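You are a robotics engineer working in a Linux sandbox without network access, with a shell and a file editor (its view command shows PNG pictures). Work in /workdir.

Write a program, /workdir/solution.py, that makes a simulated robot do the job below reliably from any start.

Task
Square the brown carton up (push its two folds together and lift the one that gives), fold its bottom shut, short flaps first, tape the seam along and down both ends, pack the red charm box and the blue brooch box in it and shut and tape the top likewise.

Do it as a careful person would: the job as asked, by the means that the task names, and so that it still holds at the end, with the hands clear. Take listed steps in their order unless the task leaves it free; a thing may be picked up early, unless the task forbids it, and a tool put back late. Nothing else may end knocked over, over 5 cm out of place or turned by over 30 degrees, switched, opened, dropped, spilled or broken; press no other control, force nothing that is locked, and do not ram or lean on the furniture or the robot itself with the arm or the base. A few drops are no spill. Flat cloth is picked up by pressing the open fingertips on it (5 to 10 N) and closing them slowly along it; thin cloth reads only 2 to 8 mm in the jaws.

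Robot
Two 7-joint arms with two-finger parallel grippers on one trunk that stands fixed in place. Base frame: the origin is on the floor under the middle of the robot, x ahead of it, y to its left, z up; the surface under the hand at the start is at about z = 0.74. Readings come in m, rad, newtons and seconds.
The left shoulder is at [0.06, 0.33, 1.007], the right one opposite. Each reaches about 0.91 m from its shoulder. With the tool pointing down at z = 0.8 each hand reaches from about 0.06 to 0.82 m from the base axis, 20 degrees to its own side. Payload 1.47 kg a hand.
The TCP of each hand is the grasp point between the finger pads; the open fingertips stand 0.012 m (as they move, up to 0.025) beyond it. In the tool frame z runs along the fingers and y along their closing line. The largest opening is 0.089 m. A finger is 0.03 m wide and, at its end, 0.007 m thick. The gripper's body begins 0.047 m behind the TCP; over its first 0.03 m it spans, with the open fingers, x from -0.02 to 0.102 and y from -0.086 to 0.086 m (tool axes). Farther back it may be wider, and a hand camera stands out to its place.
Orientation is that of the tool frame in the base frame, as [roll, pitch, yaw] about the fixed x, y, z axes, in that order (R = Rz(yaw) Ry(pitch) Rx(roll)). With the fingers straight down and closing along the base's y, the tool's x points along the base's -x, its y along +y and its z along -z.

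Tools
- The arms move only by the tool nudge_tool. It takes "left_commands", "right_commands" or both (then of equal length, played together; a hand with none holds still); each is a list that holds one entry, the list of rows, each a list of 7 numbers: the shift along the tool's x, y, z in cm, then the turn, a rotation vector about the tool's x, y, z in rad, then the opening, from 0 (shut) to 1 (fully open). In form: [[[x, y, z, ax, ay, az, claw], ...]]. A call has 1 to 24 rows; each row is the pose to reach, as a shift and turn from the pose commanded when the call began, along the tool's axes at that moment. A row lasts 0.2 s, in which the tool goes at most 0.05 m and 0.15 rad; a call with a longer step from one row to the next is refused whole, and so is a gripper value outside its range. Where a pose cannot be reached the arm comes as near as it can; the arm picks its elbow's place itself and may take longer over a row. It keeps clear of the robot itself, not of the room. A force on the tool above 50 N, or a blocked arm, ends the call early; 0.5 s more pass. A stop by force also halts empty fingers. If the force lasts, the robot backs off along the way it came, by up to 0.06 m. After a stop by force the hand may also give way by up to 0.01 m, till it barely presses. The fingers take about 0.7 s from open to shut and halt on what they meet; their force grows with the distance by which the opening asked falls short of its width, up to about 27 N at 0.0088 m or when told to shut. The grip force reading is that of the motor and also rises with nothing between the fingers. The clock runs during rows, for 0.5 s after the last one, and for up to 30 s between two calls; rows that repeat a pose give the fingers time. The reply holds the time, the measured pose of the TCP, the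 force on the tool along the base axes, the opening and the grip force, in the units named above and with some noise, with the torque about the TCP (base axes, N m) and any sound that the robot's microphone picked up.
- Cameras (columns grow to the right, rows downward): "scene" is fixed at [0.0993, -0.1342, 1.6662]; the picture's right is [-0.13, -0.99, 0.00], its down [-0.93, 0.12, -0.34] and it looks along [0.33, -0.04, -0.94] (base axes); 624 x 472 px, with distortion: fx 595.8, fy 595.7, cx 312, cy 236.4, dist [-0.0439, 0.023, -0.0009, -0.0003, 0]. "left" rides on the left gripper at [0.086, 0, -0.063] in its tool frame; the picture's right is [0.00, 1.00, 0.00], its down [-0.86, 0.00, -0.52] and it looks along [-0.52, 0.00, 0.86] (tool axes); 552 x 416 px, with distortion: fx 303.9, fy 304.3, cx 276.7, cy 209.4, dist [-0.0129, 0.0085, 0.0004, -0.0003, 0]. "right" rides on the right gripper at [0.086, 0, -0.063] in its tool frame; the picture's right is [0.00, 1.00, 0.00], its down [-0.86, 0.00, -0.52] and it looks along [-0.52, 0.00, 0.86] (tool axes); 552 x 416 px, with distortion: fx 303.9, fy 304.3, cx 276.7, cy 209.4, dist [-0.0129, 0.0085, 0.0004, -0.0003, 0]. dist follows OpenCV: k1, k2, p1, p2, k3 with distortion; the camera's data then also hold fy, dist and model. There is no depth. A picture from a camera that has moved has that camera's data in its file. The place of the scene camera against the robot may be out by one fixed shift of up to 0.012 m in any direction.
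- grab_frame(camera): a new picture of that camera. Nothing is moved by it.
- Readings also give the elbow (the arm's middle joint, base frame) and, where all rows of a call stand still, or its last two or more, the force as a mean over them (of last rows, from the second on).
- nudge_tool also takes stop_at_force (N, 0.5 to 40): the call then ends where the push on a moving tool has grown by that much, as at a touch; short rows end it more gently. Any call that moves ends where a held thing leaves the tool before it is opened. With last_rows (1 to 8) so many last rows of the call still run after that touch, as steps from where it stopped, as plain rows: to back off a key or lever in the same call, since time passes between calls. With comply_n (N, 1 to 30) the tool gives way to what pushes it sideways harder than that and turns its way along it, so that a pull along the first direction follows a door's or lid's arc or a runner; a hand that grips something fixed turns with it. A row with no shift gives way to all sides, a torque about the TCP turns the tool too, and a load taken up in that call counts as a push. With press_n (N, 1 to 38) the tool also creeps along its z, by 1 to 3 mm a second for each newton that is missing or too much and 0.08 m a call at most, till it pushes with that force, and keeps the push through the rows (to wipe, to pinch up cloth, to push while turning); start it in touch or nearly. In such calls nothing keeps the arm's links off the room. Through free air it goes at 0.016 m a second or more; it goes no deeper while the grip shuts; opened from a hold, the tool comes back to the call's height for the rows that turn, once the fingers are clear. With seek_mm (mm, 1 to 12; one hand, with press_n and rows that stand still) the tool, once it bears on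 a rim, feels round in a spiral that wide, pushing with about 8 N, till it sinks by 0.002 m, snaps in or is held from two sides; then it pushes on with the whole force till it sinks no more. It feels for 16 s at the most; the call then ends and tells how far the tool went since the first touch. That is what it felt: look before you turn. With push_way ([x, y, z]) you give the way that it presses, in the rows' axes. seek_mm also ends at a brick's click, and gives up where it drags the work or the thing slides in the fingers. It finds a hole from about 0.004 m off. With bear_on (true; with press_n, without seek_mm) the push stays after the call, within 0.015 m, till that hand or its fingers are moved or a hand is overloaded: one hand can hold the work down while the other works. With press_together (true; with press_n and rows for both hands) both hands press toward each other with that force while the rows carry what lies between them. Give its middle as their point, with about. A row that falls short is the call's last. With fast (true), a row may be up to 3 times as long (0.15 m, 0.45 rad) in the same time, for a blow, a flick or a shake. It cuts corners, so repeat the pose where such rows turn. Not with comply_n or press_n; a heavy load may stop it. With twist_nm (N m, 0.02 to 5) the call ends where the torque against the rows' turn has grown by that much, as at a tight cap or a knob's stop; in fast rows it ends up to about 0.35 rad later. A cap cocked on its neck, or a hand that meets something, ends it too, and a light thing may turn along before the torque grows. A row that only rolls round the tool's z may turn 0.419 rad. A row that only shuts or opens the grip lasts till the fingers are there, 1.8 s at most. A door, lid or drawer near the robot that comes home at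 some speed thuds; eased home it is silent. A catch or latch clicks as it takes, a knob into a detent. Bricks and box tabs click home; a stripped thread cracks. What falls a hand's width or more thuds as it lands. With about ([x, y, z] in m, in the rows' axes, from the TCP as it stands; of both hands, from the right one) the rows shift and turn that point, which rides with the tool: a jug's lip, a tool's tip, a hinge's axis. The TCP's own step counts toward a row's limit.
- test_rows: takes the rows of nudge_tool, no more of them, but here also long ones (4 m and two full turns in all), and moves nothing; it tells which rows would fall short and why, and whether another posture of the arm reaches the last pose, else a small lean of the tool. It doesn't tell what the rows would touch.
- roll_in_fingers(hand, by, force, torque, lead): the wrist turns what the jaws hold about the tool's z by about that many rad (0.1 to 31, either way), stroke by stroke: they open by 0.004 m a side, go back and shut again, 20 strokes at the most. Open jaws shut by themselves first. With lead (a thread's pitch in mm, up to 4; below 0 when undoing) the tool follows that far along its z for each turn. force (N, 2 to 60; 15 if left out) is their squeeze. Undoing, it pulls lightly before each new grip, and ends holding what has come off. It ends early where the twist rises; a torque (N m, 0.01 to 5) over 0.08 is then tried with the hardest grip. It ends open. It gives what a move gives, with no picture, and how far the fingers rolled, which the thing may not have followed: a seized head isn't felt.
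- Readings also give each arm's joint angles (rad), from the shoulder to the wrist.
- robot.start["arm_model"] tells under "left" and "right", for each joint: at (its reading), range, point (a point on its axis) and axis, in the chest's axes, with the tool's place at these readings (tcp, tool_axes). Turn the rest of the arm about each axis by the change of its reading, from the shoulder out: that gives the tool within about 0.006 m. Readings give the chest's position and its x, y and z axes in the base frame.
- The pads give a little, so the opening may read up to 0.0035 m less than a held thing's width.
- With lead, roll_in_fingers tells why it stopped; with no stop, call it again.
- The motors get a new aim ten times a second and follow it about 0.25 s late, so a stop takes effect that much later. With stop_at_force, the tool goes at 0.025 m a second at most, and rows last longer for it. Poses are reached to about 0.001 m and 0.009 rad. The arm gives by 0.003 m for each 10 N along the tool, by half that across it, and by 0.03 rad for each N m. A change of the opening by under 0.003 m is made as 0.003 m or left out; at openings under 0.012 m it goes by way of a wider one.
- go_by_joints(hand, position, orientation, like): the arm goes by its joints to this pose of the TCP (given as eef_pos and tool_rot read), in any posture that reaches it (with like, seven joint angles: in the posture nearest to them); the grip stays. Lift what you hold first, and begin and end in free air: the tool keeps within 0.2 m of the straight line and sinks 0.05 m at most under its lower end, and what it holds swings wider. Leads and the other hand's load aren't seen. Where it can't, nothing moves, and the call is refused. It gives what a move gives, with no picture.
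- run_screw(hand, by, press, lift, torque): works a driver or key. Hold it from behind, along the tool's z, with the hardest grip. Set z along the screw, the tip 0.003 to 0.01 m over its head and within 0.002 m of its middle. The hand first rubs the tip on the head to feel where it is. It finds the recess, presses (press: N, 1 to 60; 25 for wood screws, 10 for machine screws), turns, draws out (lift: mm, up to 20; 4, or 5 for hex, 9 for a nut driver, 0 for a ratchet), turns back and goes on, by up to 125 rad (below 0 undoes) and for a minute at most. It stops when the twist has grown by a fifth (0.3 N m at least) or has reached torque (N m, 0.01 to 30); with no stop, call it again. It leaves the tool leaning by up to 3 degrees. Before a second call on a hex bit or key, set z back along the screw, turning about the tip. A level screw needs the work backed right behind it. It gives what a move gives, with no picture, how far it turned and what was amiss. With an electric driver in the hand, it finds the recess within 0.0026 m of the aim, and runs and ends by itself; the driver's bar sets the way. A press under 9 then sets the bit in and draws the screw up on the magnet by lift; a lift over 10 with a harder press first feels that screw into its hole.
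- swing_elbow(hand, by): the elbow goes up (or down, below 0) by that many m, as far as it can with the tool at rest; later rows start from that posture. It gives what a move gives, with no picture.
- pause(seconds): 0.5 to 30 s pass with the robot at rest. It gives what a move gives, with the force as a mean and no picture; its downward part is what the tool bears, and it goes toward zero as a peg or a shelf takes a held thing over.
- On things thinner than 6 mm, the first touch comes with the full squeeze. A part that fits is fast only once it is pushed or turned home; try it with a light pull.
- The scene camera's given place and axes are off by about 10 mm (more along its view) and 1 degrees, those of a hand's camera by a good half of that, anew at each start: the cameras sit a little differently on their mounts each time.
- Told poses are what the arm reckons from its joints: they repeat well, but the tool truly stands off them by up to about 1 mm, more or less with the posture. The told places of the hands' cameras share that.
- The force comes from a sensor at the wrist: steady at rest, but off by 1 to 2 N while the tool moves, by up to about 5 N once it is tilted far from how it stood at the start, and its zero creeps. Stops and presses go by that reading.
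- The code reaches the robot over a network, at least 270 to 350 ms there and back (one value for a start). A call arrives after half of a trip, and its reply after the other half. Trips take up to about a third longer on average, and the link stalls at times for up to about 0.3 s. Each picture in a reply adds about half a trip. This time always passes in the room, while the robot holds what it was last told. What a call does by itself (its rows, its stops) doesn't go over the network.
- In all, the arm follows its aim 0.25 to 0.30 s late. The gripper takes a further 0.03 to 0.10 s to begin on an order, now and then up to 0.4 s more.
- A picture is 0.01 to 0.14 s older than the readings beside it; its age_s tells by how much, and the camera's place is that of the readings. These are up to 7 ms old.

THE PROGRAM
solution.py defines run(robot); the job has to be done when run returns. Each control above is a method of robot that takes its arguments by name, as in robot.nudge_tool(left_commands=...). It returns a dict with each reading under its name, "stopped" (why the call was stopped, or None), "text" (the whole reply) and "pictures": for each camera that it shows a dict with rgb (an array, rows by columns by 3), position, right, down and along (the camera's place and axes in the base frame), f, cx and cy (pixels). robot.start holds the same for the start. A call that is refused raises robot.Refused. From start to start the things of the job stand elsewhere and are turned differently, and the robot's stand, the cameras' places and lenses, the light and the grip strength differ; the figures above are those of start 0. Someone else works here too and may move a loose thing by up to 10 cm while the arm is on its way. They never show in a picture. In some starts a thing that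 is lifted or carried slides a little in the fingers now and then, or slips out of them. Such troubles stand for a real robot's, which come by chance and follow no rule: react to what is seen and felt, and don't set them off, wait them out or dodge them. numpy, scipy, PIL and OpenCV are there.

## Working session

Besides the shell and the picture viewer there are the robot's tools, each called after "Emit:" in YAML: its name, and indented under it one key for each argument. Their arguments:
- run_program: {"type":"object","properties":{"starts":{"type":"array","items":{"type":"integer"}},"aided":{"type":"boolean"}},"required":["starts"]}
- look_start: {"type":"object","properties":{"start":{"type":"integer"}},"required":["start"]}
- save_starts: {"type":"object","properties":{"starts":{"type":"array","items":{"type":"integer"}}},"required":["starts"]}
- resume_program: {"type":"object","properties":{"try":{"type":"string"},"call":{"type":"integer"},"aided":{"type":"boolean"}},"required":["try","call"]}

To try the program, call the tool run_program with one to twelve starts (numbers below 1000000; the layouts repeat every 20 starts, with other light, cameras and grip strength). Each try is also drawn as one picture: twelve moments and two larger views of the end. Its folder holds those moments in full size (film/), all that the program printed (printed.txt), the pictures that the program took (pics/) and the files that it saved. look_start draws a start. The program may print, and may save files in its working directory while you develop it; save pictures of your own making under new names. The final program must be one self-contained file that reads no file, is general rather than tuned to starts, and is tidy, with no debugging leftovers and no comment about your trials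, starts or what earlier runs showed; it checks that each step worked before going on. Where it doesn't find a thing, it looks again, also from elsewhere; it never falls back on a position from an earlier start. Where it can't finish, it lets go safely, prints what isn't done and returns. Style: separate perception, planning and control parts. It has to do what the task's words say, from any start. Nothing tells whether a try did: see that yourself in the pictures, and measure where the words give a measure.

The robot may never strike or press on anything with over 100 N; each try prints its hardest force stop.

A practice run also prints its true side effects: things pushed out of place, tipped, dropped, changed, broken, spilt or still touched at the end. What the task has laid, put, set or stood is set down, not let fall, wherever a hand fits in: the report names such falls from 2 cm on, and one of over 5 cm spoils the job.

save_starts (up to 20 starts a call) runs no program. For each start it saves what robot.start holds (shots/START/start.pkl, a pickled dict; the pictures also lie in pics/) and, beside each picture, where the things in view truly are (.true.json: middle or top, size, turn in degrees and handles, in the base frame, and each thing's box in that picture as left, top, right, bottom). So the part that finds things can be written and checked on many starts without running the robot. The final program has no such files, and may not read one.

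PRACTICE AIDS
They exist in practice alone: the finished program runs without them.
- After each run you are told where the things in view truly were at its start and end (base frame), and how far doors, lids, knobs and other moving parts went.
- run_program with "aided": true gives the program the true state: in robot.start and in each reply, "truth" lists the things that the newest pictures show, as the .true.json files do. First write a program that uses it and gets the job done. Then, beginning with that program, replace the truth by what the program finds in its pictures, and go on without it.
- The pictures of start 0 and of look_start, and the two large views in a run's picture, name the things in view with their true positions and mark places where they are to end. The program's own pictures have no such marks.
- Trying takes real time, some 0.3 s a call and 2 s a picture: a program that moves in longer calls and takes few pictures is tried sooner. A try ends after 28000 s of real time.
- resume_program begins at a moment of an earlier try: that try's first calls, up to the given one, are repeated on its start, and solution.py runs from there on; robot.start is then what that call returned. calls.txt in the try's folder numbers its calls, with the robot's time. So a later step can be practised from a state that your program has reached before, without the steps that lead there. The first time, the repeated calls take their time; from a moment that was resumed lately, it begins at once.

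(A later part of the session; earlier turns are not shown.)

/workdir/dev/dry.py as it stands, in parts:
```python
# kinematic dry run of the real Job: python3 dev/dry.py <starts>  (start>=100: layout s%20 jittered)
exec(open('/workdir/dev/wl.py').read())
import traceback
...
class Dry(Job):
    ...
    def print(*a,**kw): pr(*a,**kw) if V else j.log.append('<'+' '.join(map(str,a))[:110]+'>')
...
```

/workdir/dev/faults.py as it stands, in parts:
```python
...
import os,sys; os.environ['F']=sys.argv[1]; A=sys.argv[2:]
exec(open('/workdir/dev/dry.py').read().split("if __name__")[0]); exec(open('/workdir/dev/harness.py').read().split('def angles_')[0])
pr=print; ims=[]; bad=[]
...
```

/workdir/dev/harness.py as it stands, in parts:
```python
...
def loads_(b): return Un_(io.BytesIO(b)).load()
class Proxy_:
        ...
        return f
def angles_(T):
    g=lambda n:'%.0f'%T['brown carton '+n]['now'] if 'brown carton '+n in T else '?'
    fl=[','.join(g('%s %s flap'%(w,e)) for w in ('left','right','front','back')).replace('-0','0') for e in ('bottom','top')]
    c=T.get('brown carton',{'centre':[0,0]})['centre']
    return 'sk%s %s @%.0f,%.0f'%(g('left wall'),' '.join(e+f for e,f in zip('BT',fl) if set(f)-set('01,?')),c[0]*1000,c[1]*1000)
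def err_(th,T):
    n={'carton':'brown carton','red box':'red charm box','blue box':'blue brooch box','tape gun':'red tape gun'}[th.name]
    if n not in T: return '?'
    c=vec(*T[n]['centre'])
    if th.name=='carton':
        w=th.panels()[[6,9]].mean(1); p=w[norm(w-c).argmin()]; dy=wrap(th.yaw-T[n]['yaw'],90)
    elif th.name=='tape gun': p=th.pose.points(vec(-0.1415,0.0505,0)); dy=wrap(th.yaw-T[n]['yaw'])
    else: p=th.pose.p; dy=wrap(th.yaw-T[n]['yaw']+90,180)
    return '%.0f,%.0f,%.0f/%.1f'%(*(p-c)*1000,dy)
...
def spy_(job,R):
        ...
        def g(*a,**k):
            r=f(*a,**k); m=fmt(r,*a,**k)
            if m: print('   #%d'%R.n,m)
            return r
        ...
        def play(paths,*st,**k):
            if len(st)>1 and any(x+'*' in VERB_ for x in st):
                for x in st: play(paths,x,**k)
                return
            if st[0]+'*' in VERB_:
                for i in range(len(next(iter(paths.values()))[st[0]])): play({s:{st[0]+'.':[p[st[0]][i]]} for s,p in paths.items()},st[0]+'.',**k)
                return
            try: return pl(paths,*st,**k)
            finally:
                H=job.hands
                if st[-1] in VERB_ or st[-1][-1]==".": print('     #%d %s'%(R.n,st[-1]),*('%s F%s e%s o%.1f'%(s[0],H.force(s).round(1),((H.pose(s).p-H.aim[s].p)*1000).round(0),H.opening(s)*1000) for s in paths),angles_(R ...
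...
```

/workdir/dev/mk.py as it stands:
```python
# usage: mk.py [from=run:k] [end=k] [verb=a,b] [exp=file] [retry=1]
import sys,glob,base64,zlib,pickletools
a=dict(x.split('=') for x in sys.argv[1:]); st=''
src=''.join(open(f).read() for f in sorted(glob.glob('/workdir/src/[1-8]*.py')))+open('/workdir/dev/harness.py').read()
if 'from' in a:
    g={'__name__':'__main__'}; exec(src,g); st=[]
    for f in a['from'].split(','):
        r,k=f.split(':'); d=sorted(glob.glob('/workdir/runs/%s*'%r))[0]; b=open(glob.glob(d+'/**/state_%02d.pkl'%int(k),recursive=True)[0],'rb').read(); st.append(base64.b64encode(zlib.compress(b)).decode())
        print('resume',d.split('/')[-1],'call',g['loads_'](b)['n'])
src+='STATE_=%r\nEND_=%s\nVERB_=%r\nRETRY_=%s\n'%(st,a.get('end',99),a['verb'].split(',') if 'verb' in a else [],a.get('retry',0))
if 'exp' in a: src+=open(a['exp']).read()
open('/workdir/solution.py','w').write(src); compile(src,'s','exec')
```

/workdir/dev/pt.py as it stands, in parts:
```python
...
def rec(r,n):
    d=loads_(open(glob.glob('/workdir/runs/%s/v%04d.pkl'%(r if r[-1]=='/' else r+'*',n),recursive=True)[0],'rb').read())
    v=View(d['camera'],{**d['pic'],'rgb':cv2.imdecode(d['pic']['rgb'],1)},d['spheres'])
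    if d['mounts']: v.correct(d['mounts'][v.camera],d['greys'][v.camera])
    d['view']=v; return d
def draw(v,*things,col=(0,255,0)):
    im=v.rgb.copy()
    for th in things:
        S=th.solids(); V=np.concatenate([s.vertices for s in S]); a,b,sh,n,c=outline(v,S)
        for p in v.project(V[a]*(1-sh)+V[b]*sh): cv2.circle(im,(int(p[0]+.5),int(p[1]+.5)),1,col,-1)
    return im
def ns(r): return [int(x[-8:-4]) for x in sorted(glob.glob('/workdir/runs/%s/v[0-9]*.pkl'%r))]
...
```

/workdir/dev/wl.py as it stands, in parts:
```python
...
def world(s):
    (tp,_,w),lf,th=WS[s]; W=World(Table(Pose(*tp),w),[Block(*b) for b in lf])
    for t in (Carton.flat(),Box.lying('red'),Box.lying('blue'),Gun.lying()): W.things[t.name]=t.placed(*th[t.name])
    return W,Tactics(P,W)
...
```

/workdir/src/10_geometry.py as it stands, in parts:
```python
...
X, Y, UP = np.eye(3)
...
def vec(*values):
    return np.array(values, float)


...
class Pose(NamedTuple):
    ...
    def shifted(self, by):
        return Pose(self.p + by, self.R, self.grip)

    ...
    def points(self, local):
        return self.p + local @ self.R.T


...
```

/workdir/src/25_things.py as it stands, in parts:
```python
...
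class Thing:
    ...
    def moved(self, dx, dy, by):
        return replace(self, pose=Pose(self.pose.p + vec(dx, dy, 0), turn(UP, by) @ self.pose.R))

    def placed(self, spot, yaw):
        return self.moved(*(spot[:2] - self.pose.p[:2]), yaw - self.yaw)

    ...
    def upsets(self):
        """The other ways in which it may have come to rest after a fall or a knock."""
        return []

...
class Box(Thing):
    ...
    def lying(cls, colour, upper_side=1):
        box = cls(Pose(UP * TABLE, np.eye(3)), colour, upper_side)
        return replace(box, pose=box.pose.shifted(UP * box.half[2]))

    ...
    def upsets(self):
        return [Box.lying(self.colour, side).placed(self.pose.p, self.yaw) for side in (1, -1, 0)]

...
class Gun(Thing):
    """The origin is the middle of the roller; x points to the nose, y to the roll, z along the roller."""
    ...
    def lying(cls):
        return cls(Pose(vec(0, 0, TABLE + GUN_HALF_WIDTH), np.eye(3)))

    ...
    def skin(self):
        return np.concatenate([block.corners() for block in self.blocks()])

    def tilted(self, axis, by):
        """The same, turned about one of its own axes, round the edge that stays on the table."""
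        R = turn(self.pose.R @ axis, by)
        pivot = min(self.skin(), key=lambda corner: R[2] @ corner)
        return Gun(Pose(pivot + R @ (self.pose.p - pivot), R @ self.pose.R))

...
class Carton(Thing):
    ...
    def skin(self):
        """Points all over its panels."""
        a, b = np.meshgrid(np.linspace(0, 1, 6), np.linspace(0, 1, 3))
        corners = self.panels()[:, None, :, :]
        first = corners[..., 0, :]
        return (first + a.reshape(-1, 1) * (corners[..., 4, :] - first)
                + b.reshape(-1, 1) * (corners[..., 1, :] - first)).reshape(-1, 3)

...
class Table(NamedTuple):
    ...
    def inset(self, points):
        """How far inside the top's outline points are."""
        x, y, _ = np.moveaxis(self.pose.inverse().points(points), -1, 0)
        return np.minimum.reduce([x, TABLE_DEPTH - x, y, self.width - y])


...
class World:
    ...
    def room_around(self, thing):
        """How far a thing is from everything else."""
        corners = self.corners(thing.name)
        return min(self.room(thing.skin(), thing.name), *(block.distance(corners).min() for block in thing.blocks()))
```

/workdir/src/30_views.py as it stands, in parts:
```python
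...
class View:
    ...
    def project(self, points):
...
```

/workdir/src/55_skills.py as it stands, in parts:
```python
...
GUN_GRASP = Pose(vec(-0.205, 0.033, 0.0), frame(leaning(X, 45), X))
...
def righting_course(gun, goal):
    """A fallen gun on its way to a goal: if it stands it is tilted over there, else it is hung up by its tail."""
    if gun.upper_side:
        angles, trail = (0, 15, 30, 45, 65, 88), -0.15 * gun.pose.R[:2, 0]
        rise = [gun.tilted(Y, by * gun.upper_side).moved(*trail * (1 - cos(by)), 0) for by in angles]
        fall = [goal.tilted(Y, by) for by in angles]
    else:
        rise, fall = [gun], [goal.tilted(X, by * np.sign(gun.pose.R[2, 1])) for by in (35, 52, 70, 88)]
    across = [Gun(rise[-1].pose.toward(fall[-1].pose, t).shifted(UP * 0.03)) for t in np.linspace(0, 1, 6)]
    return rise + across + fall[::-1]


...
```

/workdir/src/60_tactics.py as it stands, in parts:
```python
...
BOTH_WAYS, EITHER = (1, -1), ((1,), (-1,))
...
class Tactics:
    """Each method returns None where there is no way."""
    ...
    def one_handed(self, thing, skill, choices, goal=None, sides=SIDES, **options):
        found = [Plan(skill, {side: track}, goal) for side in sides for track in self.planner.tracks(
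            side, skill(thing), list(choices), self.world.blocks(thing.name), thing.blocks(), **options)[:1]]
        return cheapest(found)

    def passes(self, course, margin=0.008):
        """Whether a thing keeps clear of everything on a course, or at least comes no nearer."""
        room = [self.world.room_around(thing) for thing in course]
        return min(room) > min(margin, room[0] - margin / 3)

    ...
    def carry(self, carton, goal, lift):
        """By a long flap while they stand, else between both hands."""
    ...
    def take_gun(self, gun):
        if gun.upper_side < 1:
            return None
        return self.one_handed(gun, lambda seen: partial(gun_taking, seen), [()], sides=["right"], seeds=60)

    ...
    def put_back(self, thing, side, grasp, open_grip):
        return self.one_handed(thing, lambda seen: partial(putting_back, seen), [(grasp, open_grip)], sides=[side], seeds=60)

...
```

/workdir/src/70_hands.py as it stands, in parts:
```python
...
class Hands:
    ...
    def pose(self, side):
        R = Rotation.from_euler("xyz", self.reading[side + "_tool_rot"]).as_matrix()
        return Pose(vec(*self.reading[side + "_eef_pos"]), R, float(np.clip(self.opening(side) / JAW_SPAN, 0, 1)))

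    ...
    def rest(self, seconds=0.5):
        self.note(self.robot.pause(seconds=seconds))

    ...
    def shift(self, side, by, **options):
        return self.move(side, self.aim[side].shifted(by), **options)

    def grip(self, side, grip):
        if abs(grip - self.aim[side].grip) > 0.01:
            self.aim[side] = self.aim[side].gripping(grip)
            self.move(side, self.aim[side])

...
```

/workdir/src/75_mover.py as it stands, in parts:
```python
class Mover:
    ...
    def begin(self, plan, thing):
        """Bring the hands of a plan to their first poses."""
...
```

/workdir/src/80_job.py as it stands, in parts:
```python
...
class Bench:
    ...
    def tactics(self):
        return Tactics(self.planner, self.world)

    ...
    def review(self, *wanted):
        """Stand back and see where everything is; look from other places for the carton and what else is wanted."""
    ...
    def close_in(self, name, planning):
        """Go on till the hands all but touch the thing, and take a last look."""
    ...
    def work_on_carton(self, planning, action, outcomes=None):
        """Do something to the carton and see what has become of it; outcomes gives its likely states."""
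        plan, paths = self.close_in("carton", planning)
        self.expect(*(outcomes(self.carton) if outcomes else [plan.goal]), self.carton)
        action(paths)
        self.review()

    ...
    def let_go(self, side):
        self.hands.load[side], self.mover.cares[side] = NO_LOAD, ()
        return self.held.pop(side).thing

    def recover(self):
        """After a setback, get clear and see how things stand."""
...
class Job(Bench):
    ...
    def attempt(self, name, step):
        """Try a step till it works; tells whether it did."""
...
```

```bash
cd /workdir; cat > exp/gunflip.py <<'EOF'
def EXP_(job,R):
    H=job.hands; job.review(); N=Gun.name; home=job.homes[N]=job.world.things[N]
    def tr(): print('TRUE',R.n,{k:v for k,v in R.T['red tape gun'].items() if k in('centre','yaw','tilt')})
    def back():
        job.homes[N]=home; print('RESULT',job.attempt('back',job.put_gun_back)); tr(); job.homes[N]=home
    def spots(g): return (g.moved(x,y,by) for y in(0.04,0.08,0,0.12) for x in(-0.05,0,-0.1,-0.15,-0.2) for by in(0,30,-30,60,-60,90,-90,135,-135,180))
    def lay(gun):
        T=job.tactics
        for goal in spots(home.upsets()[1]):
            if job.world.table.inset(goal.skin()).min()>0.0 and T.passes(righting_course(gun,goal),0.02):
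                p=T.one_handed(gun,lambda seen:partial(righting,righting_course(seen,goal)),list(itertools.product(BOTH_WAYS,(0,-20,20))),goal,seeds=10)
                if p: return p
    try:
        plan,paths=job.close_in(N,lay); job.lost[N]=job.world.things[N]=plan.goal; print('GOAL',plan.goal.pose.p,plan.goal.yaw); job.worker.carry(paths); job.review(N); tr()
    except Setback as e: print('FAIL',e); job.recover()
    back()
    try:
        job.take_gun()
        for goal in spots(home.upsets()[2]):
            goal=Gun(goal.pose.shifted(UP*0.02))
            plan=job.world.table.inset(goal.skin()).min()>0.02 and job.world.room_around(goal)>0.04 and job.tactics.put_back(goal,'right',GUN_GRASP,0.55)
            if plan: break
        job.mover.begin(plan,goal); paths=plan.paths(goal); job.worker.play(paths,'hover','near','down'); job.lost[N]=job.let_go('right'); H.grip('right',0.75); H.rest(1)
        H.shift('right',-H.aim['right'].R[:,2]*0.08,step=0.01); H.shift('right',UP*0.12); job.review(N); tr()
    except Exception as e: print('FAIL',repr(e)); job.recover()
    back()
    c=job.carton
    job.work_on_carton(lambda c:next(filter(None,(job.tactics.carry(c,c.moved(x,y,b),0.02) for x in(0,-.03) for y in(0.06,-0.06) for b in(30,-30))),None),job.worker.tip)
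    print('end')
EOF
python3 dev/mk.py from=062_start45:5 exp=exp/gunflip.py retry=1
```

```text
resume 062_start45 call 220
```

Emit:
resume_program:
  try: "062_start45"
  call: 220
  aided: true

```text
start 45: the program crashed; ended at 421 s after 6 calls; force stops 0; side effects: none; picture: runs/068_start45/film.png
truly, at the start (base frame, m): brown carton middle [0.524, 0.029, 0.742], turned -59.0 degrees; red charm box middle [0.627, 0.24, 0.755], turned 77.0 degrees; brown carton inside top [0.486, 0.006, 0.818], turned -59.0 degrees; blue brooch box middle [0.431, 0.202, 0.757], turned -111.0 degrees; brown carton back bottom flap middle [0.524, -0.145, 0.751], turned to 0.0 degrees (shut 90.0, open 0.0); brown carton front bottom flap middle [0.448, -0.016, 0.742], turned to 0.0 degrees (shut 90.0, open 0.0); brown carton left bottom flap middle [0.436, 0.012, 0.748], turned to 0.0 degrees (shut 90.0, open 0.0); brown carton back wall middle [0.601, -0.1, 0.751], turned to 178.0 degrees (shut 90.0, open 0.0); brown carton left wall middle [0.509, 0.055, 0.748], turned to 2.0 degrees (shut 90.0, open 0.0); red tape gun middle [0.563, -0.372, 0.769], turned 6.0 degrees; brown carton back top flap middle [0.677, -0.055, 0.751], turned to 0.0 degrees (shut 90.0, open 0.0); brown carton front top flap middle [0.601, 0.074, 0.742], turned to 0.0 degrees (shut 90.0, open 0.0); brown carton left top flap middle [0.582, 0.098, 0.748], turned to 0.0 degrees (shut 90.0, open 0.0)
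truly, at the end (base frame, m): brown carton middle [0.598, 0.016, 0.866], turned 160.0 degrees; red charm box middle [0.627, 0.24, 0.755], turned 77.0 degrees; brown carton inside top [0.572, -0.056, 0.911], turned 160.0 degrees; blue brooch box middle [0.431, 0.202, 0.757], turned -111.0 degrees; brown carton right bottom flap middle [0.504, -0.032, 0.914], turned to 88.6 degrees (shut 90.0, open 0.0); brown carton front bottom flap middle [0.588, -0.012, 0.94], turned to 52.8 degrees (shut 90.0, open 0.0); brown carton right wall middle [0.469, -0.018, 0.866], turned to 87.6 degrees (shut 90.0, open 0.0); brown carton back bottom flap middle [0.549, -0.1, 0.944], turned to 45.5 degrees (shut 90.0, open 0.0)
truly, parts that move: brown carton back bottom flap turns from 90 (shut) to 0 (open) degrees: 0 at the start, -2.3 to 90.4 on the way, 45.5 at the end; brown carton front bottom flap turns from 90 (shut) to 0 (open) degrees: 0 at the start, 0 to 90.7 on the way, 52.8 at the end; brown carton left bottom flap turns from 90 (shut) to 0 (open) degrees: 0 at the start, 0 to 140.9 on the way, 88.7 at the end; brown carton back wall turns from 90 (shut) to 0 (open) degrees: 178 at the start, 45 to 178 on the way, 92.4 at the end; brown carton left wall turns from 90 (shut) to 0 (open) degrees: 2 at the start, 2 to 135 on the way, 87.6 at the end; brown carton back top flap turns from 90 (shut) to 0 (open) degrees: 0 at the start, 0 to 2 on the way, 1.3 at the end; brown carton front top flap turns from 90 (shut) to 0 (open) degrees: 0 at the start, -0.9 to 0.5 on the way, -0.2 at the end; brown carton left top flap turns from 90 (shut) to 0 (open) degrees: 0 at the start, 0 to 0 on the way, 0 at the end
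FAIL the hands have no room at the tape gun
Traceback (most recent call last):
  File "solution.py", line 2831, in run
    if 'EXP_' in G_: return EXP_(job,R)
                            ~~~~^^^^^^^
  File "solution.py", line 2864, in EXP_
    back()
    ~~~~^^
  File "solution.py", line 2853, in back
    job.homes[N]=home; print('RESULT',job.attempt('back',job.put_gun_back)); tr(); job.homes[N]=home
                                                                             ~~^^
  File "solution.py", line 2851, in tr
    def tr(): print('TRUE',R.n,{k:v for k,v in R.T['red tape gun'].items() if k in('centre','yaw','tilt')})
                                               ~~~^^^^^^^^^^^^^^^^
KeyError: 'red tape gun'
```

```bash
cd /workdir; grep -v "see [0-9]\|changed by as" runs/068*/log.txt | cut -c1-150 | head -70; grep "see [0-9]" runs/068*/log.txt | tail -1
```

```text
   #223 see blue box s0.83 err 0,-5,0/-0.1 up [0. 0. 1.] at [0.431 0.197] -21
FAIL the hands have no room at the tape gun
RESULT True
   #226 see 570,-54,160 sk87 90,90,45,56 s0.91 err 2,1,1/0.0 | sk? B?,89,53,46 @598,16
```

```bash
cd /workdir; export OMP_NUM_THREADS=1 OPENBLAS_NUM_THREADS=1; sed -i "s/R.T\['red tape gun'\]/R.T.get('red tape gun',{})/; s/for y in(0.04,0.08,0,0.12) for x in(-0.05,0,-0.1,-0.15,-0.2)/for y in(0.12,0.08,0.16,0.04,0) for x in(-0.05,0,0.05,-0.1,-0.15,-0.2,-.25,-.3)/" exp/gunflip.py; cat > /tmp/g.py <<'EOF'
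exec(open('/workdir/dev/wl.py').read()); exec(open('/workdir/dev/harness.py').read().split('def angles_')[0])
for r in (45,44,48,42):
    W=loads_(open('runs/062_start%d/state_05.pkl'%r,'rb').read())['job']['world']; T=Tactics(P,W); gun=home=W.things['tape gun']; t0=time.time()
    def spots(g): return (g.moved(x,y,by) for y in(0.12,0.08,0.16,0.04,0) for x in(-0.05,0,0.05,-0.1,-0.15,-0.2,-.25,-.3) for by in(0,30,-30,60,-60,90,-90,135,-135,180))
    p=q=None
    for goal in spots(home.upsets()[1]):
        if W.table.inset(goal.skin()).min()>0.0 and T.passes(righting_course(gun,goal),0.02):
            p=T.one_handed(gun,lambda seen:partial(righting,righting_course(seen,goal)),list(itertools.product(BOTH_WAYS,(0,-20,20))),goal,seeds=10)
            if p: break
    for g in spots(home.upsets()[2]):
        g=Gun(g.pose.shifted(UP*0.02)); q=W.table.inset(g.skin()).min()>0.02 and W.room_around(g)>0.04 and T.put_back(g,'right',GUN_GRASP,0.55)
        if q: break
    print(r,p and (p.cost,goal.pose.p,goal.yaw),q and (q.cost,g.pose.p,g.yaw),time.time()-t0)
EOF
python3 /tmp/g.py
```

```text
45 None None 4.7711663246154785
44 None None 4.532440662384033
48 None None 4.2741289138793945
42 None False 5.0453102588653564
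```

```bash
cd /workdir; export OMP_NUM_THREADS=1 OPENBLAS_NUM_THREADS=1; sed -i 's/fall = \[goal.tilted(Y, by) for by in angles\]/fall = [goal.tilted(Y, by * goal.upper_side) for by in angles]/' src/55_skills.py; sed -i 's/shifted(UP\*0.02)/shifted(UP*0.035)/' /tmp/g.py exp/gunflip.py; python3 /tmp/g.py;  python3 dev/mk.py from=062_start45:5 exp=exp/gunflip.py retry=1
```

```text
45 (np.float64(0.788378496174362), array([ 0.662, -0.284,  0.769]), -22.568640292493026) None 0.32353973388671875
44 (np.float64(0.7399748314087128), array([ 0.44 , -0.297,  0.769]), 144.97820262239264) None 1.8521771430969238
48 (np.float64(1.8471308113022333), array([ 0.547, -0.255,  0.769]), 35.386707266850806) None 1.848412036895752
42 (np.float64(2.104777092505793), array([ 0.528, -0.435,  0.769]), -90.67910245624894) False 0.533447265625
resume 062_start45 call 220
```

```bash
cd /workdir; export OMP_NUM_THREADS=1 OPENBLAS_NUM_THREADS=1; sed -i 's/spots(home.upsets()\[2\])/spots(home.upsets()[2].tilted(X,-14).tilted(UP,-12))/; s/shifted(UP\*0.035)/shifted(UP*0.008)/' /tmp/g.py exp/gunflip.py; python3 /tmp/g.py;  python3 dev/mk.py from=062_start45:5 exp=exp/gunflip.py retry=1; python3 - <<'EOF'
exec(open('/workdir/dev/wl.py').read())
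g=Gun.lying().upsets()[2]; print(g.pose.points(GUN_GRASP.p)); g=g.tilted(X,-14).tilted(UP,-12); print(g.pose.points(GUN_GRASP.p))
EOF
```

```text
45 (np.float64(0.788378496174362), array([ 0.662, -0.284,  0.769]), -22.568640292493026) (np.float64(0.9710263171459439), array([ 0.664, -0.28 ,  0.769]), 34.53702634474559) 0.11161589622497559
44 (np.float64(0.7399748314087128), array([ 0.44 , -0.297,  0.769]), 144.97820262239264) (np.float64(0.6903590185142973), array([ 0.691, -0.292,  0.769]), 7.0838692596312685) 1.6545236110687256
48 (np.float64(1.8471308113022333), array([ 0.547, -0.255,  0.769]), 35.386707266850806) (np.float64(0.9459009665002025), array([ 0.549, -0.291,  0.769]), 32.49237390408943) 1.6871898174285889
42 (np.float64(2.104777092505793), array([ 0.528, -0.435,  0.769]), -90.67910245624894) (np.float64(0.9997534973954141), array([ 0.48 , -0.431,  0.769]), 26.426564180989683) 0.34019970893859863
resume 062_start45 call 220
[-0.207  0.     0.761]
[-0.199  0.022  0.811]
```

Emit:
resume_program:
  try: "062_start45"
  call: 220
  aided: true

```text
start 45: the program crashed; ended at 426 s after 10 calls; force stops 0; side effects: none; picture: runs/069_start45/film.png
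truly, at the start (base frame, m): brown carton middle [0.524, 0.029, 0.742], turned -59.0 degrees; red charm box middle [0.627, 0.24, 0.755], turned 77.0 degrees; brown carton inside top [0.486, 0.006, 0.818], turned -59.0 degrees; blue brooch box middle [0.431, 0.202, 0.757], turned -111.0 degrees; brown carton back bottom flap middle [0.524, -0.145, 0.751], turned to 0.0 degrees (shut 90.0, open 0.0); brown carton front bottom flap middle [0.448, -0.016, 0.742], turned to 0.0 degrees (shut 90.0, open 0.0); brown carton left bottom flap middle [0.436, 0.012, 0.748], turned to 0.0 degrees (shut 90.0, open 0.0); brown carton back wall middle [0.601, -0.1, 0.751], turned to 178.0 degrees (shut 90.0, open 0.0); brown carton left wall middle [0.509, 0.055, 0.748], turned to 2.0 degrees (shut 90.0, open 0.0); red tape gun middle [0.563, -0.372, 0.769], turned 6.0 degrees; brown carton back top flap middle [0.677, -0.055, 0.751], turned to 0.0 degrees (shut 90.0, open 0.0); brown carton front top flap middle [0.601, 0.074, 0.742], turned to 0.0 degrees (shut 90.0, open 0.0); brown carton left top flap middle [0.582, 0.098, 0.748], turned to 0.0 degrees (shut 90.0, open 0.0)
truly, at the end (base frame, m): brown carton middle [0.598, 0.016, 0.866], turned 160.0 degrees; red charm box middle [0.627, 0.24, 0.755], turned 77.0 degrees; brown carton inside top [0.572, -0.056, 0.911], turned 160.0 degrees; blue brooch box middle [0.431, 0.202, 0.757], turned -111.0 degrees; red tape gun middle [0.563, -0.372, 0.769], turned 6.0 degrees; square picture glass middle [0.503, -0.625, 0.746], turned -159.0 degrees; square bronze rim middle [0.588, -0.622, 0.745], turned -69.0 degrees; brown carton back wall middle [0.539, -0.126, 0.866], turned to 92.4 degrees (shut 90.0, open 0.0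); round picture glass middle [0.48, -0.701, 0.746], turned -49.0 degrees; brown carton back bottom flap middle [0.549, -0.1, 0.944], turned to 45.5 degrees (shut 90.0, open 0.0); oval brass setting middle [0.571, -0.698, 0.744], turned -77.0 degrees; brown carton right bottom flap middle [0.504, -0.032, 0.914], turned to 88.6 degrees (shut 90.0, open 0.0); square brass setting middle [0.661, -0.699, 0.744], turned -97.0 degrees; brown carton left bottom flap middle [0.634, -0.077, 0.914], turned to 88.7 degrees (shut 90.0, open 0.0); brown carton right wall middle [0.469, -0.018, 0.866], turned to 87.6 degrees (shut 90.0, open 0.0); brown carton right top flap middle [0.469, -0.018, 0.782], turned to -0.1 degrees (shut 90.0, open 0.0)
truly, parts that move: brown carton back bottom flap turns from 90 (shut) to 0 (open) degrees: 0 at the start, 0 to 45.5 on the way, 45.5 at the end; brown carton front bottom flap turns from 90 (shut) to 0 (open) degrees: 0 at the start, 0 to 52.8 on the way, 52.8 at the end; brown carton left bottom flap turns from 90 (shut) to 0 (open) degrees: 0 at the start, 0 to 88.7 on the way, 88.7 at the end; brown carton back wall turns from 90 (shut) to 0 (open) degrees: 178 at the start, 92.4 to 178 on the way, 92.4 at the end; brown carton left wall turns from 90 (shut) to 0 (open) degrees: 2 at the start, 2 to 87.6 on the way, 87.6 at the end; brown carton back top flap turns from 90 (shut) to 0 (open) degrees: 0 at the start, 0 to 1.3 on the way, 1.3 at the end; brown carton front top flap turns from 90 (shut) to 0 (open) degrees: 0 at the start, 0 to 0 on the way, 0 at the end; brown carton left top flap turns from 90 (shut) to 0 (open) degrees: 0 at the start, 0 to 0 on the way, 0 at the end
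Traceback (most recent call last):
  File "solution.py", line 2831, in run
    if 'EXP_' in G_: return EXP_(job,R)
                            ~~~~^^^^^^^
  File "solution.py", line 2862, in EXP_
    plan,paths=job.close_in(N,lay); job.lost[N]=job.world.things[N]=plan.goal; print('GOAL',plan.goal.pose.p,plan.goal.yaw); job.worker.carry(paths); job.review(N); tr()
               ~~~~~~~~~~~~^^^^^^^
  File "solution.py", line 2424, in close_in
    plan, paths = self.approach(name, planning)
                  ~~~~~~~~~~~~~^^^^^^^^^^^^^^^^
  File "solution.py", line 2796, in approach
    print('   #%d at %s cost %.2f %s err %s %s'%(R.n,name,plan.cost,{s[0]:t.choice for s,t in plan.tracks.items() if len(str(t.choice))<50},err_(th,R.T),'-> '+desc_(plan.goal) if plan.goal else '')); return plan,paths
                                                                                                                                                               ~~~~~^^^^^^^^^^^
  File "solution.py", line 2763, in desc_
    def desc_(c): return '%.0f,%.0f,%.0f sk%.0f %s'%(*c.pose.p[:2]*1000,c.yaw,c.skew,','.join('%.0f'%a for a in c.flaps[c.upper_end]) if c.upper_end else '')
                                                                              ^^^^^^
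AttributeError: 'Gun' object has no attribute 'skew'
```

```bash
cd /workdir; grep -v "see [0-9]\|changed by as" runs/069*/log.txt | cut -c1-150 | head -70; grep "see [0-9]" runs/069*/log.txt | tail -1
```

```text
   #223 see blue box s0.88 err 1,-4,0/-0.1 up [0. 0. 1.] at [0.432 0.198] -21
   #223 see 570,-54,160 sk87 90,90,45,56 s0.92 err 2,1,1/-0.1 | sk? B?,89,53,46 @598,16
```

```bash
cd /workdir; sed -i "s/'-> '+desc_(plan.goal) if plan.goal else ''/'-> '+desc_(plan.goal) if isinstance(plan.goal,Carton) else ''/" dev/harness.py; python3 dev/mk.py from=062_start45:5 exp=exp/gunflip.py retry=1 'verb=carry*'; sed -i "s/for i in range(len(next(iter(paths.values()))\[st\[0\]\])): play/for i in range(len(next(iter(paths.values()))[st[0]])): play/" solution.py
```

```text
resume 062_start45 call 220
```

Emit:
resume_program:
  try: "062_start45"
  call: 220
  aided: true

```text
start 45: the program ran to its end; ended at 1268 s after 547 calls; force stops 0; side effects: tape gun was pushed out of place; picture: runs/070_start45/film.png
truly, at the start (base frame, m): brown carton middle [0.524, 0.029, 0.742], turned -59.0 degrees; red charm box middle [0.627, 0.24, 0.755], turned 77.0 degrees; brown carton inside top [0.486, 0.006, 0.818], turned -59.0 degrees; blue brooch box middle [0.431, 0.202, 0.757], turned -111.0 degrees; brown carton back bottom flap middle [0.524, -0.145, 0.751], turned to 0.0 degrees (shut 90.0, open 0.0); brown carton front bottom flap middle [0.448, -0.016, 0.742], turned to 0.0 degrees (shut 90.0, open 0.0); brown carton left bottom flap middle [0.436, 0.012, 0.748], turned to 0.0 degrees (shut 90.0, open 0.0); brown carton back wall middle [0.601, -0.1, 0.751], turned to 178.0 degrees (shut 90.0, open 0.0); brown carton left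 wall middle [0.509, 0.055, 0.748], turned to 2.0 degrees (shut 90.0, open 0.0); red tape gun middle [0.563, -0.372, 0.769], turned 6.0 degrees; brown carton back top flap middle [0.677, -0.055, 0.751], turned to 0.0 degrees (shut 90.0, open 0.0); brown carton front top flap middle [0.601, 0.074, 0.742], turned to 0.0 degrees (shut 90.0, open 0.0); brown carton left top flap middle [0.582, 0.098, 0.748], turned to 0.0 degrees (shut 90.0, open 0.0)
truly, at the end (base frame, m): brown carton middle [0.559, 0.082, 0.866], turned -170.0 degrees; red charm box middle [0.627, 0.24, 0.755], turned 77.0 degrees; brown carton inside top [0.572, 0.007, 0.911], turned -170.0 degrees; blue brooch box middle [0.431, 0.202, 0.757], turned -111.0 degrees; brown carton front bottom flap middle [0.564, 0.053, 0.94], turned to 52.6 degrees (shut 90.0, open 0.0); brown carton right bottom flap middle [0.502, -0.007, 0.914], turned to 88.6 degrees (shut 90.0, open 0.0); brown carton back bottom flap middle [0.575, -0.043, 0.944], turned to 45.3 degrees (shut 90.0, open 0.0); brown carton right wall middle [0.464, -0.013, 0.866], turned to 87.6 degrees (shut 90.0, open 0.0); brown carton left bottom flap middle [0.637, 0.02, 0.914], turned to 88.7 degrees (shut 90.0, open 0.0)
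truly, parts that move: brown carton back bottom flap turns from 90 (shut) to 0 (open) degrees: 0 at the start, 0 to 45.5 on the way, 45.3 at the end; brown carton front bottom flap turns from 90 (shut) to 0 (open) degrees: 0 at the start, 0 to 52.8 on the way, 52.6 at the end; brown carton left bottom flap turns from 90 (shut) to 0 (open) degrees: 0 at the start, 0 to 88.8 on the way, 88.7 at the end; brown carton back wall turns from 90 (shut) to 0 (open) degrees: 178 at the start, 92.4 to 178 on the way, 92.4 at the end; brown carton left wall turns from 90 (shut) to 0 (open) degrees: 2 at the start, 2 to 87.6 on the way, 87.6 at the end; brown carton back top flap turns from 90 (shut) to 0 (open) degrees: 0 at the start, 0 to 1.3 on the way, 0.7 at the end; brown carton front top flap turns from 90 (shut) to 0 (open) degrees: 0 at the start, -0.2 to 0 on the way, 0 at the end; brown carton left top flap turns from 90 (shut) to 0 (open) degrees: 0 at the start, 0 to 0 on the way, 0 at the end
FAIL stopped in row 3 (right hand): the held thing left the tool; the commanded pose is now the measured one
Could not back yet: the tape gun was not found
Could not back yet: the tape gun was not found
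Could not back yet: the tape gun was not found
Could not back yet: the tape gun was not found
Could not back yet: the tape gun was not found
FAIL Setback('the tape gun was not found')
Could not back yet: the tape gun was not found
Could not back yet: the tape gun was not found
Could not back yet: the tape gun was not found
Could not back yet: the tape gun was not found
Could not back yet: the tape gun was not found
```

```bash
cd /workdir; grep -v "see [0-9]\|changed by as" runs/070*/log.txt | sed 's/ sk[0-9?]* B.*//' | cut -c1-130 | head -90; grep "see [0-9]" runs/070*/log.txt | tail -1
```

```text
   #223 see blue box s0.88 err 1,-4,0/-0.1 up [0. 0. 1.] at [0.432 0.198] -21
   #230 at tape gun cost 0.78 {'r': (1, 0)} err 3,0,0/0.5 
GOAL [ 0.663 -0.284  0.769] -22.592548132877187
     #235 carry. r F[ 0.   0.  -3.4] e[-0. -0. -0.] o22.0
     #236 carry. r F[-0.1  0.3 -2.3] e[-0.  0.  0.] o22.0
     #237 carry. r F[-1.1  1.  -1.7] e[-1.  1.  0.] o22.0
   #238 nudge_tool stopped in row 3 (right hand): the held thing left the tool; the comma
     #238 carry. r F[-0.5  0.1 -0.1] e[0. 0. 0.] o0.0
FAIL stopped in row 3 (right hand): the held thing left the tool; the commanded pose is now the measured one
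   #246 see tape gun s0.30 err 1,-4,2/1.3 up [ 0.  0. -1.] at [ 0.564 -0.171] 10
   #249 see tape gun s0.30 err 1,-4,2/1.1 up [ 0.  0. -1.] at [ 0.565 -0.171] 10
   #290 see tape gun s0.25 err 1,-3,2/-0.4 up [ 0.  0. -1.] at [ 0.567 -0.174] 9
Could not back yet: the tape gun was not found
   #293 see tape gun s0.31 err 1,-4,2/1.5 up [ 0.  0. -1.] at [ 0.564 -0.171] 10
   #296 see tape gun s0.31 err 1,-4,2/1.4 up [ 0.  0. -1.] at [ 0.564 -0.171] 10
   #336 see tape gun s0.25 err -0,-3,2/0.2 up [ 0.  0. -1.] at [ 0.564 -0.173] 9
Could not back yet: the tape gun was not found
   #339 see tape gun s0.30 err 1,-4,2/1.3 up [ 0.  0. -1.] at [ 0.564 -0.171] 10
   #342 see tape gun s0.30 err 1,-4,2/1.3 up [ 0.  0. -1.] at [ 0.564 -0.171] 10
   #378 see tape gun s0.26 err -0,-3,2/0.4 up [ 0.  0. -1.] at [ 0.564 -0.172] 9
Could not back yet: the tape gun was not found
   #381 see tape gun s0.30 err 1,-4,2/0.8 up [ 0.  0. -1.] at [ 0.565 -0.172] 10
   #384 see tape gun s0.31 err 1,-4,2/1.6 up [ 0.  0. -1.] at [ 0.564 -0.17 ] 11
   #422 see tape gun s0.23 err 2,-3,2/-0.4 up [ 0.  0. -1.] at [ 0.567 -0.174] 9
Could not back yet: the tape gun was not found
   #425 see tape gun s0.30 err 1,-4,2/1.3 up [ 0.  0. -1.] at [ 0.565 -0.171] 10
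   #428 see tape gun s0.32 err 2,-4,2/1.2 up [ 0.  0. -1.] at [ 0.565 -0.171] 10
   #465 see tape gun s0.27 err 1,-3,2/-0.1 up [ 0.  0. -1.] at [ 0.566 -0.173] 9
Could not back yet: the tape gun was not found
RESULT False
TRUE 465 {'centre': [0.433, -0.242, 0.767], 'yaw': 9.0, 'tilt': 174}
   #468 see tape gun s0.31 err 1,-4,2/1.5 up [ 0.  0. -1.] at [ 0.564 -0.171] 11
   #507 see tape gun s0.25 err -0,-3,2/0.4 up [ 0.  0. -1.] at [ 0.564 -0.172] 9
FAIL Setback('the tape gun was not found')
   #510 see tape gun s0.31 err 1,-4,2/0.9 up [ 0.  0. -1.] at [ 0.565 -0.172] 10
   #513 see tape gun s0.31 err 1,-4,2/0.9 up [ 0.  0. -1.] at [ 0.565 -0.172] 10
   #556 see tape gun s0.23 err 1,-3,2/-0.3 up [ 0.  0. -1.] at [ 0.566 -0.174] 9
Could not back yet: the tape gun was not found
   #559 see tape gun s0.31 err 1,-4,2/1.3 up [ 0.  0. -1.] at [ 0.564 -0.171] 10
   #562 see tape gun s0.31 err 1,-4,2/1.4 up [ 0.  0. -1.] at [ 0.564 -0.171] 10
   #603 see tape gun s0.26 err 1,-3,2/-0.3 up [ 0.  0. -1.] at [ 0.566 -0.174] 9
Could not back yet: the tape gun was not found
   #606 see tape gun s0.31 err 1,-4,2/1.3 up [ 0.  0. -1.] at [ 0.564 -0.171] 10
   #609 see tape gun s0.30 err 1,-4,2/0.4 up [ 0.  0. -1.] at [ 0.565 -0.173] 9
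   #648 see tape gun s0.26 err -0,-3,2/0.4 up [ 0.  0. -1.] at [ 0.564 -0.172] 9
Could not back yet: the tape gun was not found
   #651 see tape gun s0.30 err 1,-4,2/1.4 up [ 0.  0. -1.] at [ 0.564 -0.171] 10
   #654 see tape gun s0.30 err 1,-4,2/0.4 up [ 0.  0. -1.] at [ 0.566 -0.173] 9
   #694 see tape gun s0.23 err 1,-3,2/-0.3 up [ 0.  0. -1.] at [ 0.567 -0.174] 9
Could not back yet: the tape gun was not found
   #697 see tape gun s0.30 err 1,-4,2/1.5 up [ 0.  0. -1.] at [ 0.564 -0.171] 10
   #700 see tape gun s0.30 err 1,-4,2/1.5 up [ 0.  0. -1.] at [ 0.564 -0.171] 11
   #741 see tape gun s0.25 err 1,-3,2/-0.1 up [ 0.  0. -1.] at [ 0.566 -0.173] 9
Could not back yet: the tape gun was not found
RESULT False
TRUE 741 {'centre': [0.433, -0.242, 0.767], 'yaw': 9.0, 'tilt': 174}
   #750 at carton cost 0.48 {'l': (1, 55, 0), 'r': (-1, 55, 0)} err 2,1,1/-0.0 -> 570,7,-170 sk88 90,90,45,53
     #757 bear l 8.6/9.0 in 1 by 2 o53.2 
   #767 see tape gun s0.28 err 1,-4,2/0.7 up [ 0.  0. -1.] at [ 0.565 -0.172] 10
end
   #767 see 569,8,-169 sk88 90,90,45,55 s0.87 err -2,2,1/0.5 | sk88 B89,89,53,45 @559,82
```

```bash
cd /workdir; export OMP_NUM_THREADS=1 OPENBLAS_NUM_THREADS=1; cat > /tmp/b.py <<'EOF'
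exec(open('/workdir/dev/pt.py').read())
r='070_start45/'; ims=[]
g=Gun.lying().upsets()[1].placed(vec(.564,-.171),10)
N=[n for n in ns(r) if 249<n<=290]; print(N)
for n in (N[0],N[4],N[5],N[7],N[8],N[10]):
    v=rec(r,n)['view']; c=v.project(g.pose.points(vec(-.14,.04,0))); 
    ims.append(cv2.resize(cv2.getRectSubPix(draw(v,g) if n==N[10] else v.rgb,(230,230),tuple(map(float,c))),(345,345),interpolation=cv2.INTER_CUBIC))
cv2.imwrite('view/a.png',np.vstack([np.hstack(ims[:3]),np.hstack(ims[3:])])[...,::-1])
EOF
python3 /tmp/b.py
```

```text
[251, 257, 262, 266, 271, 277, 281, 285, 288, 289, 290]
```

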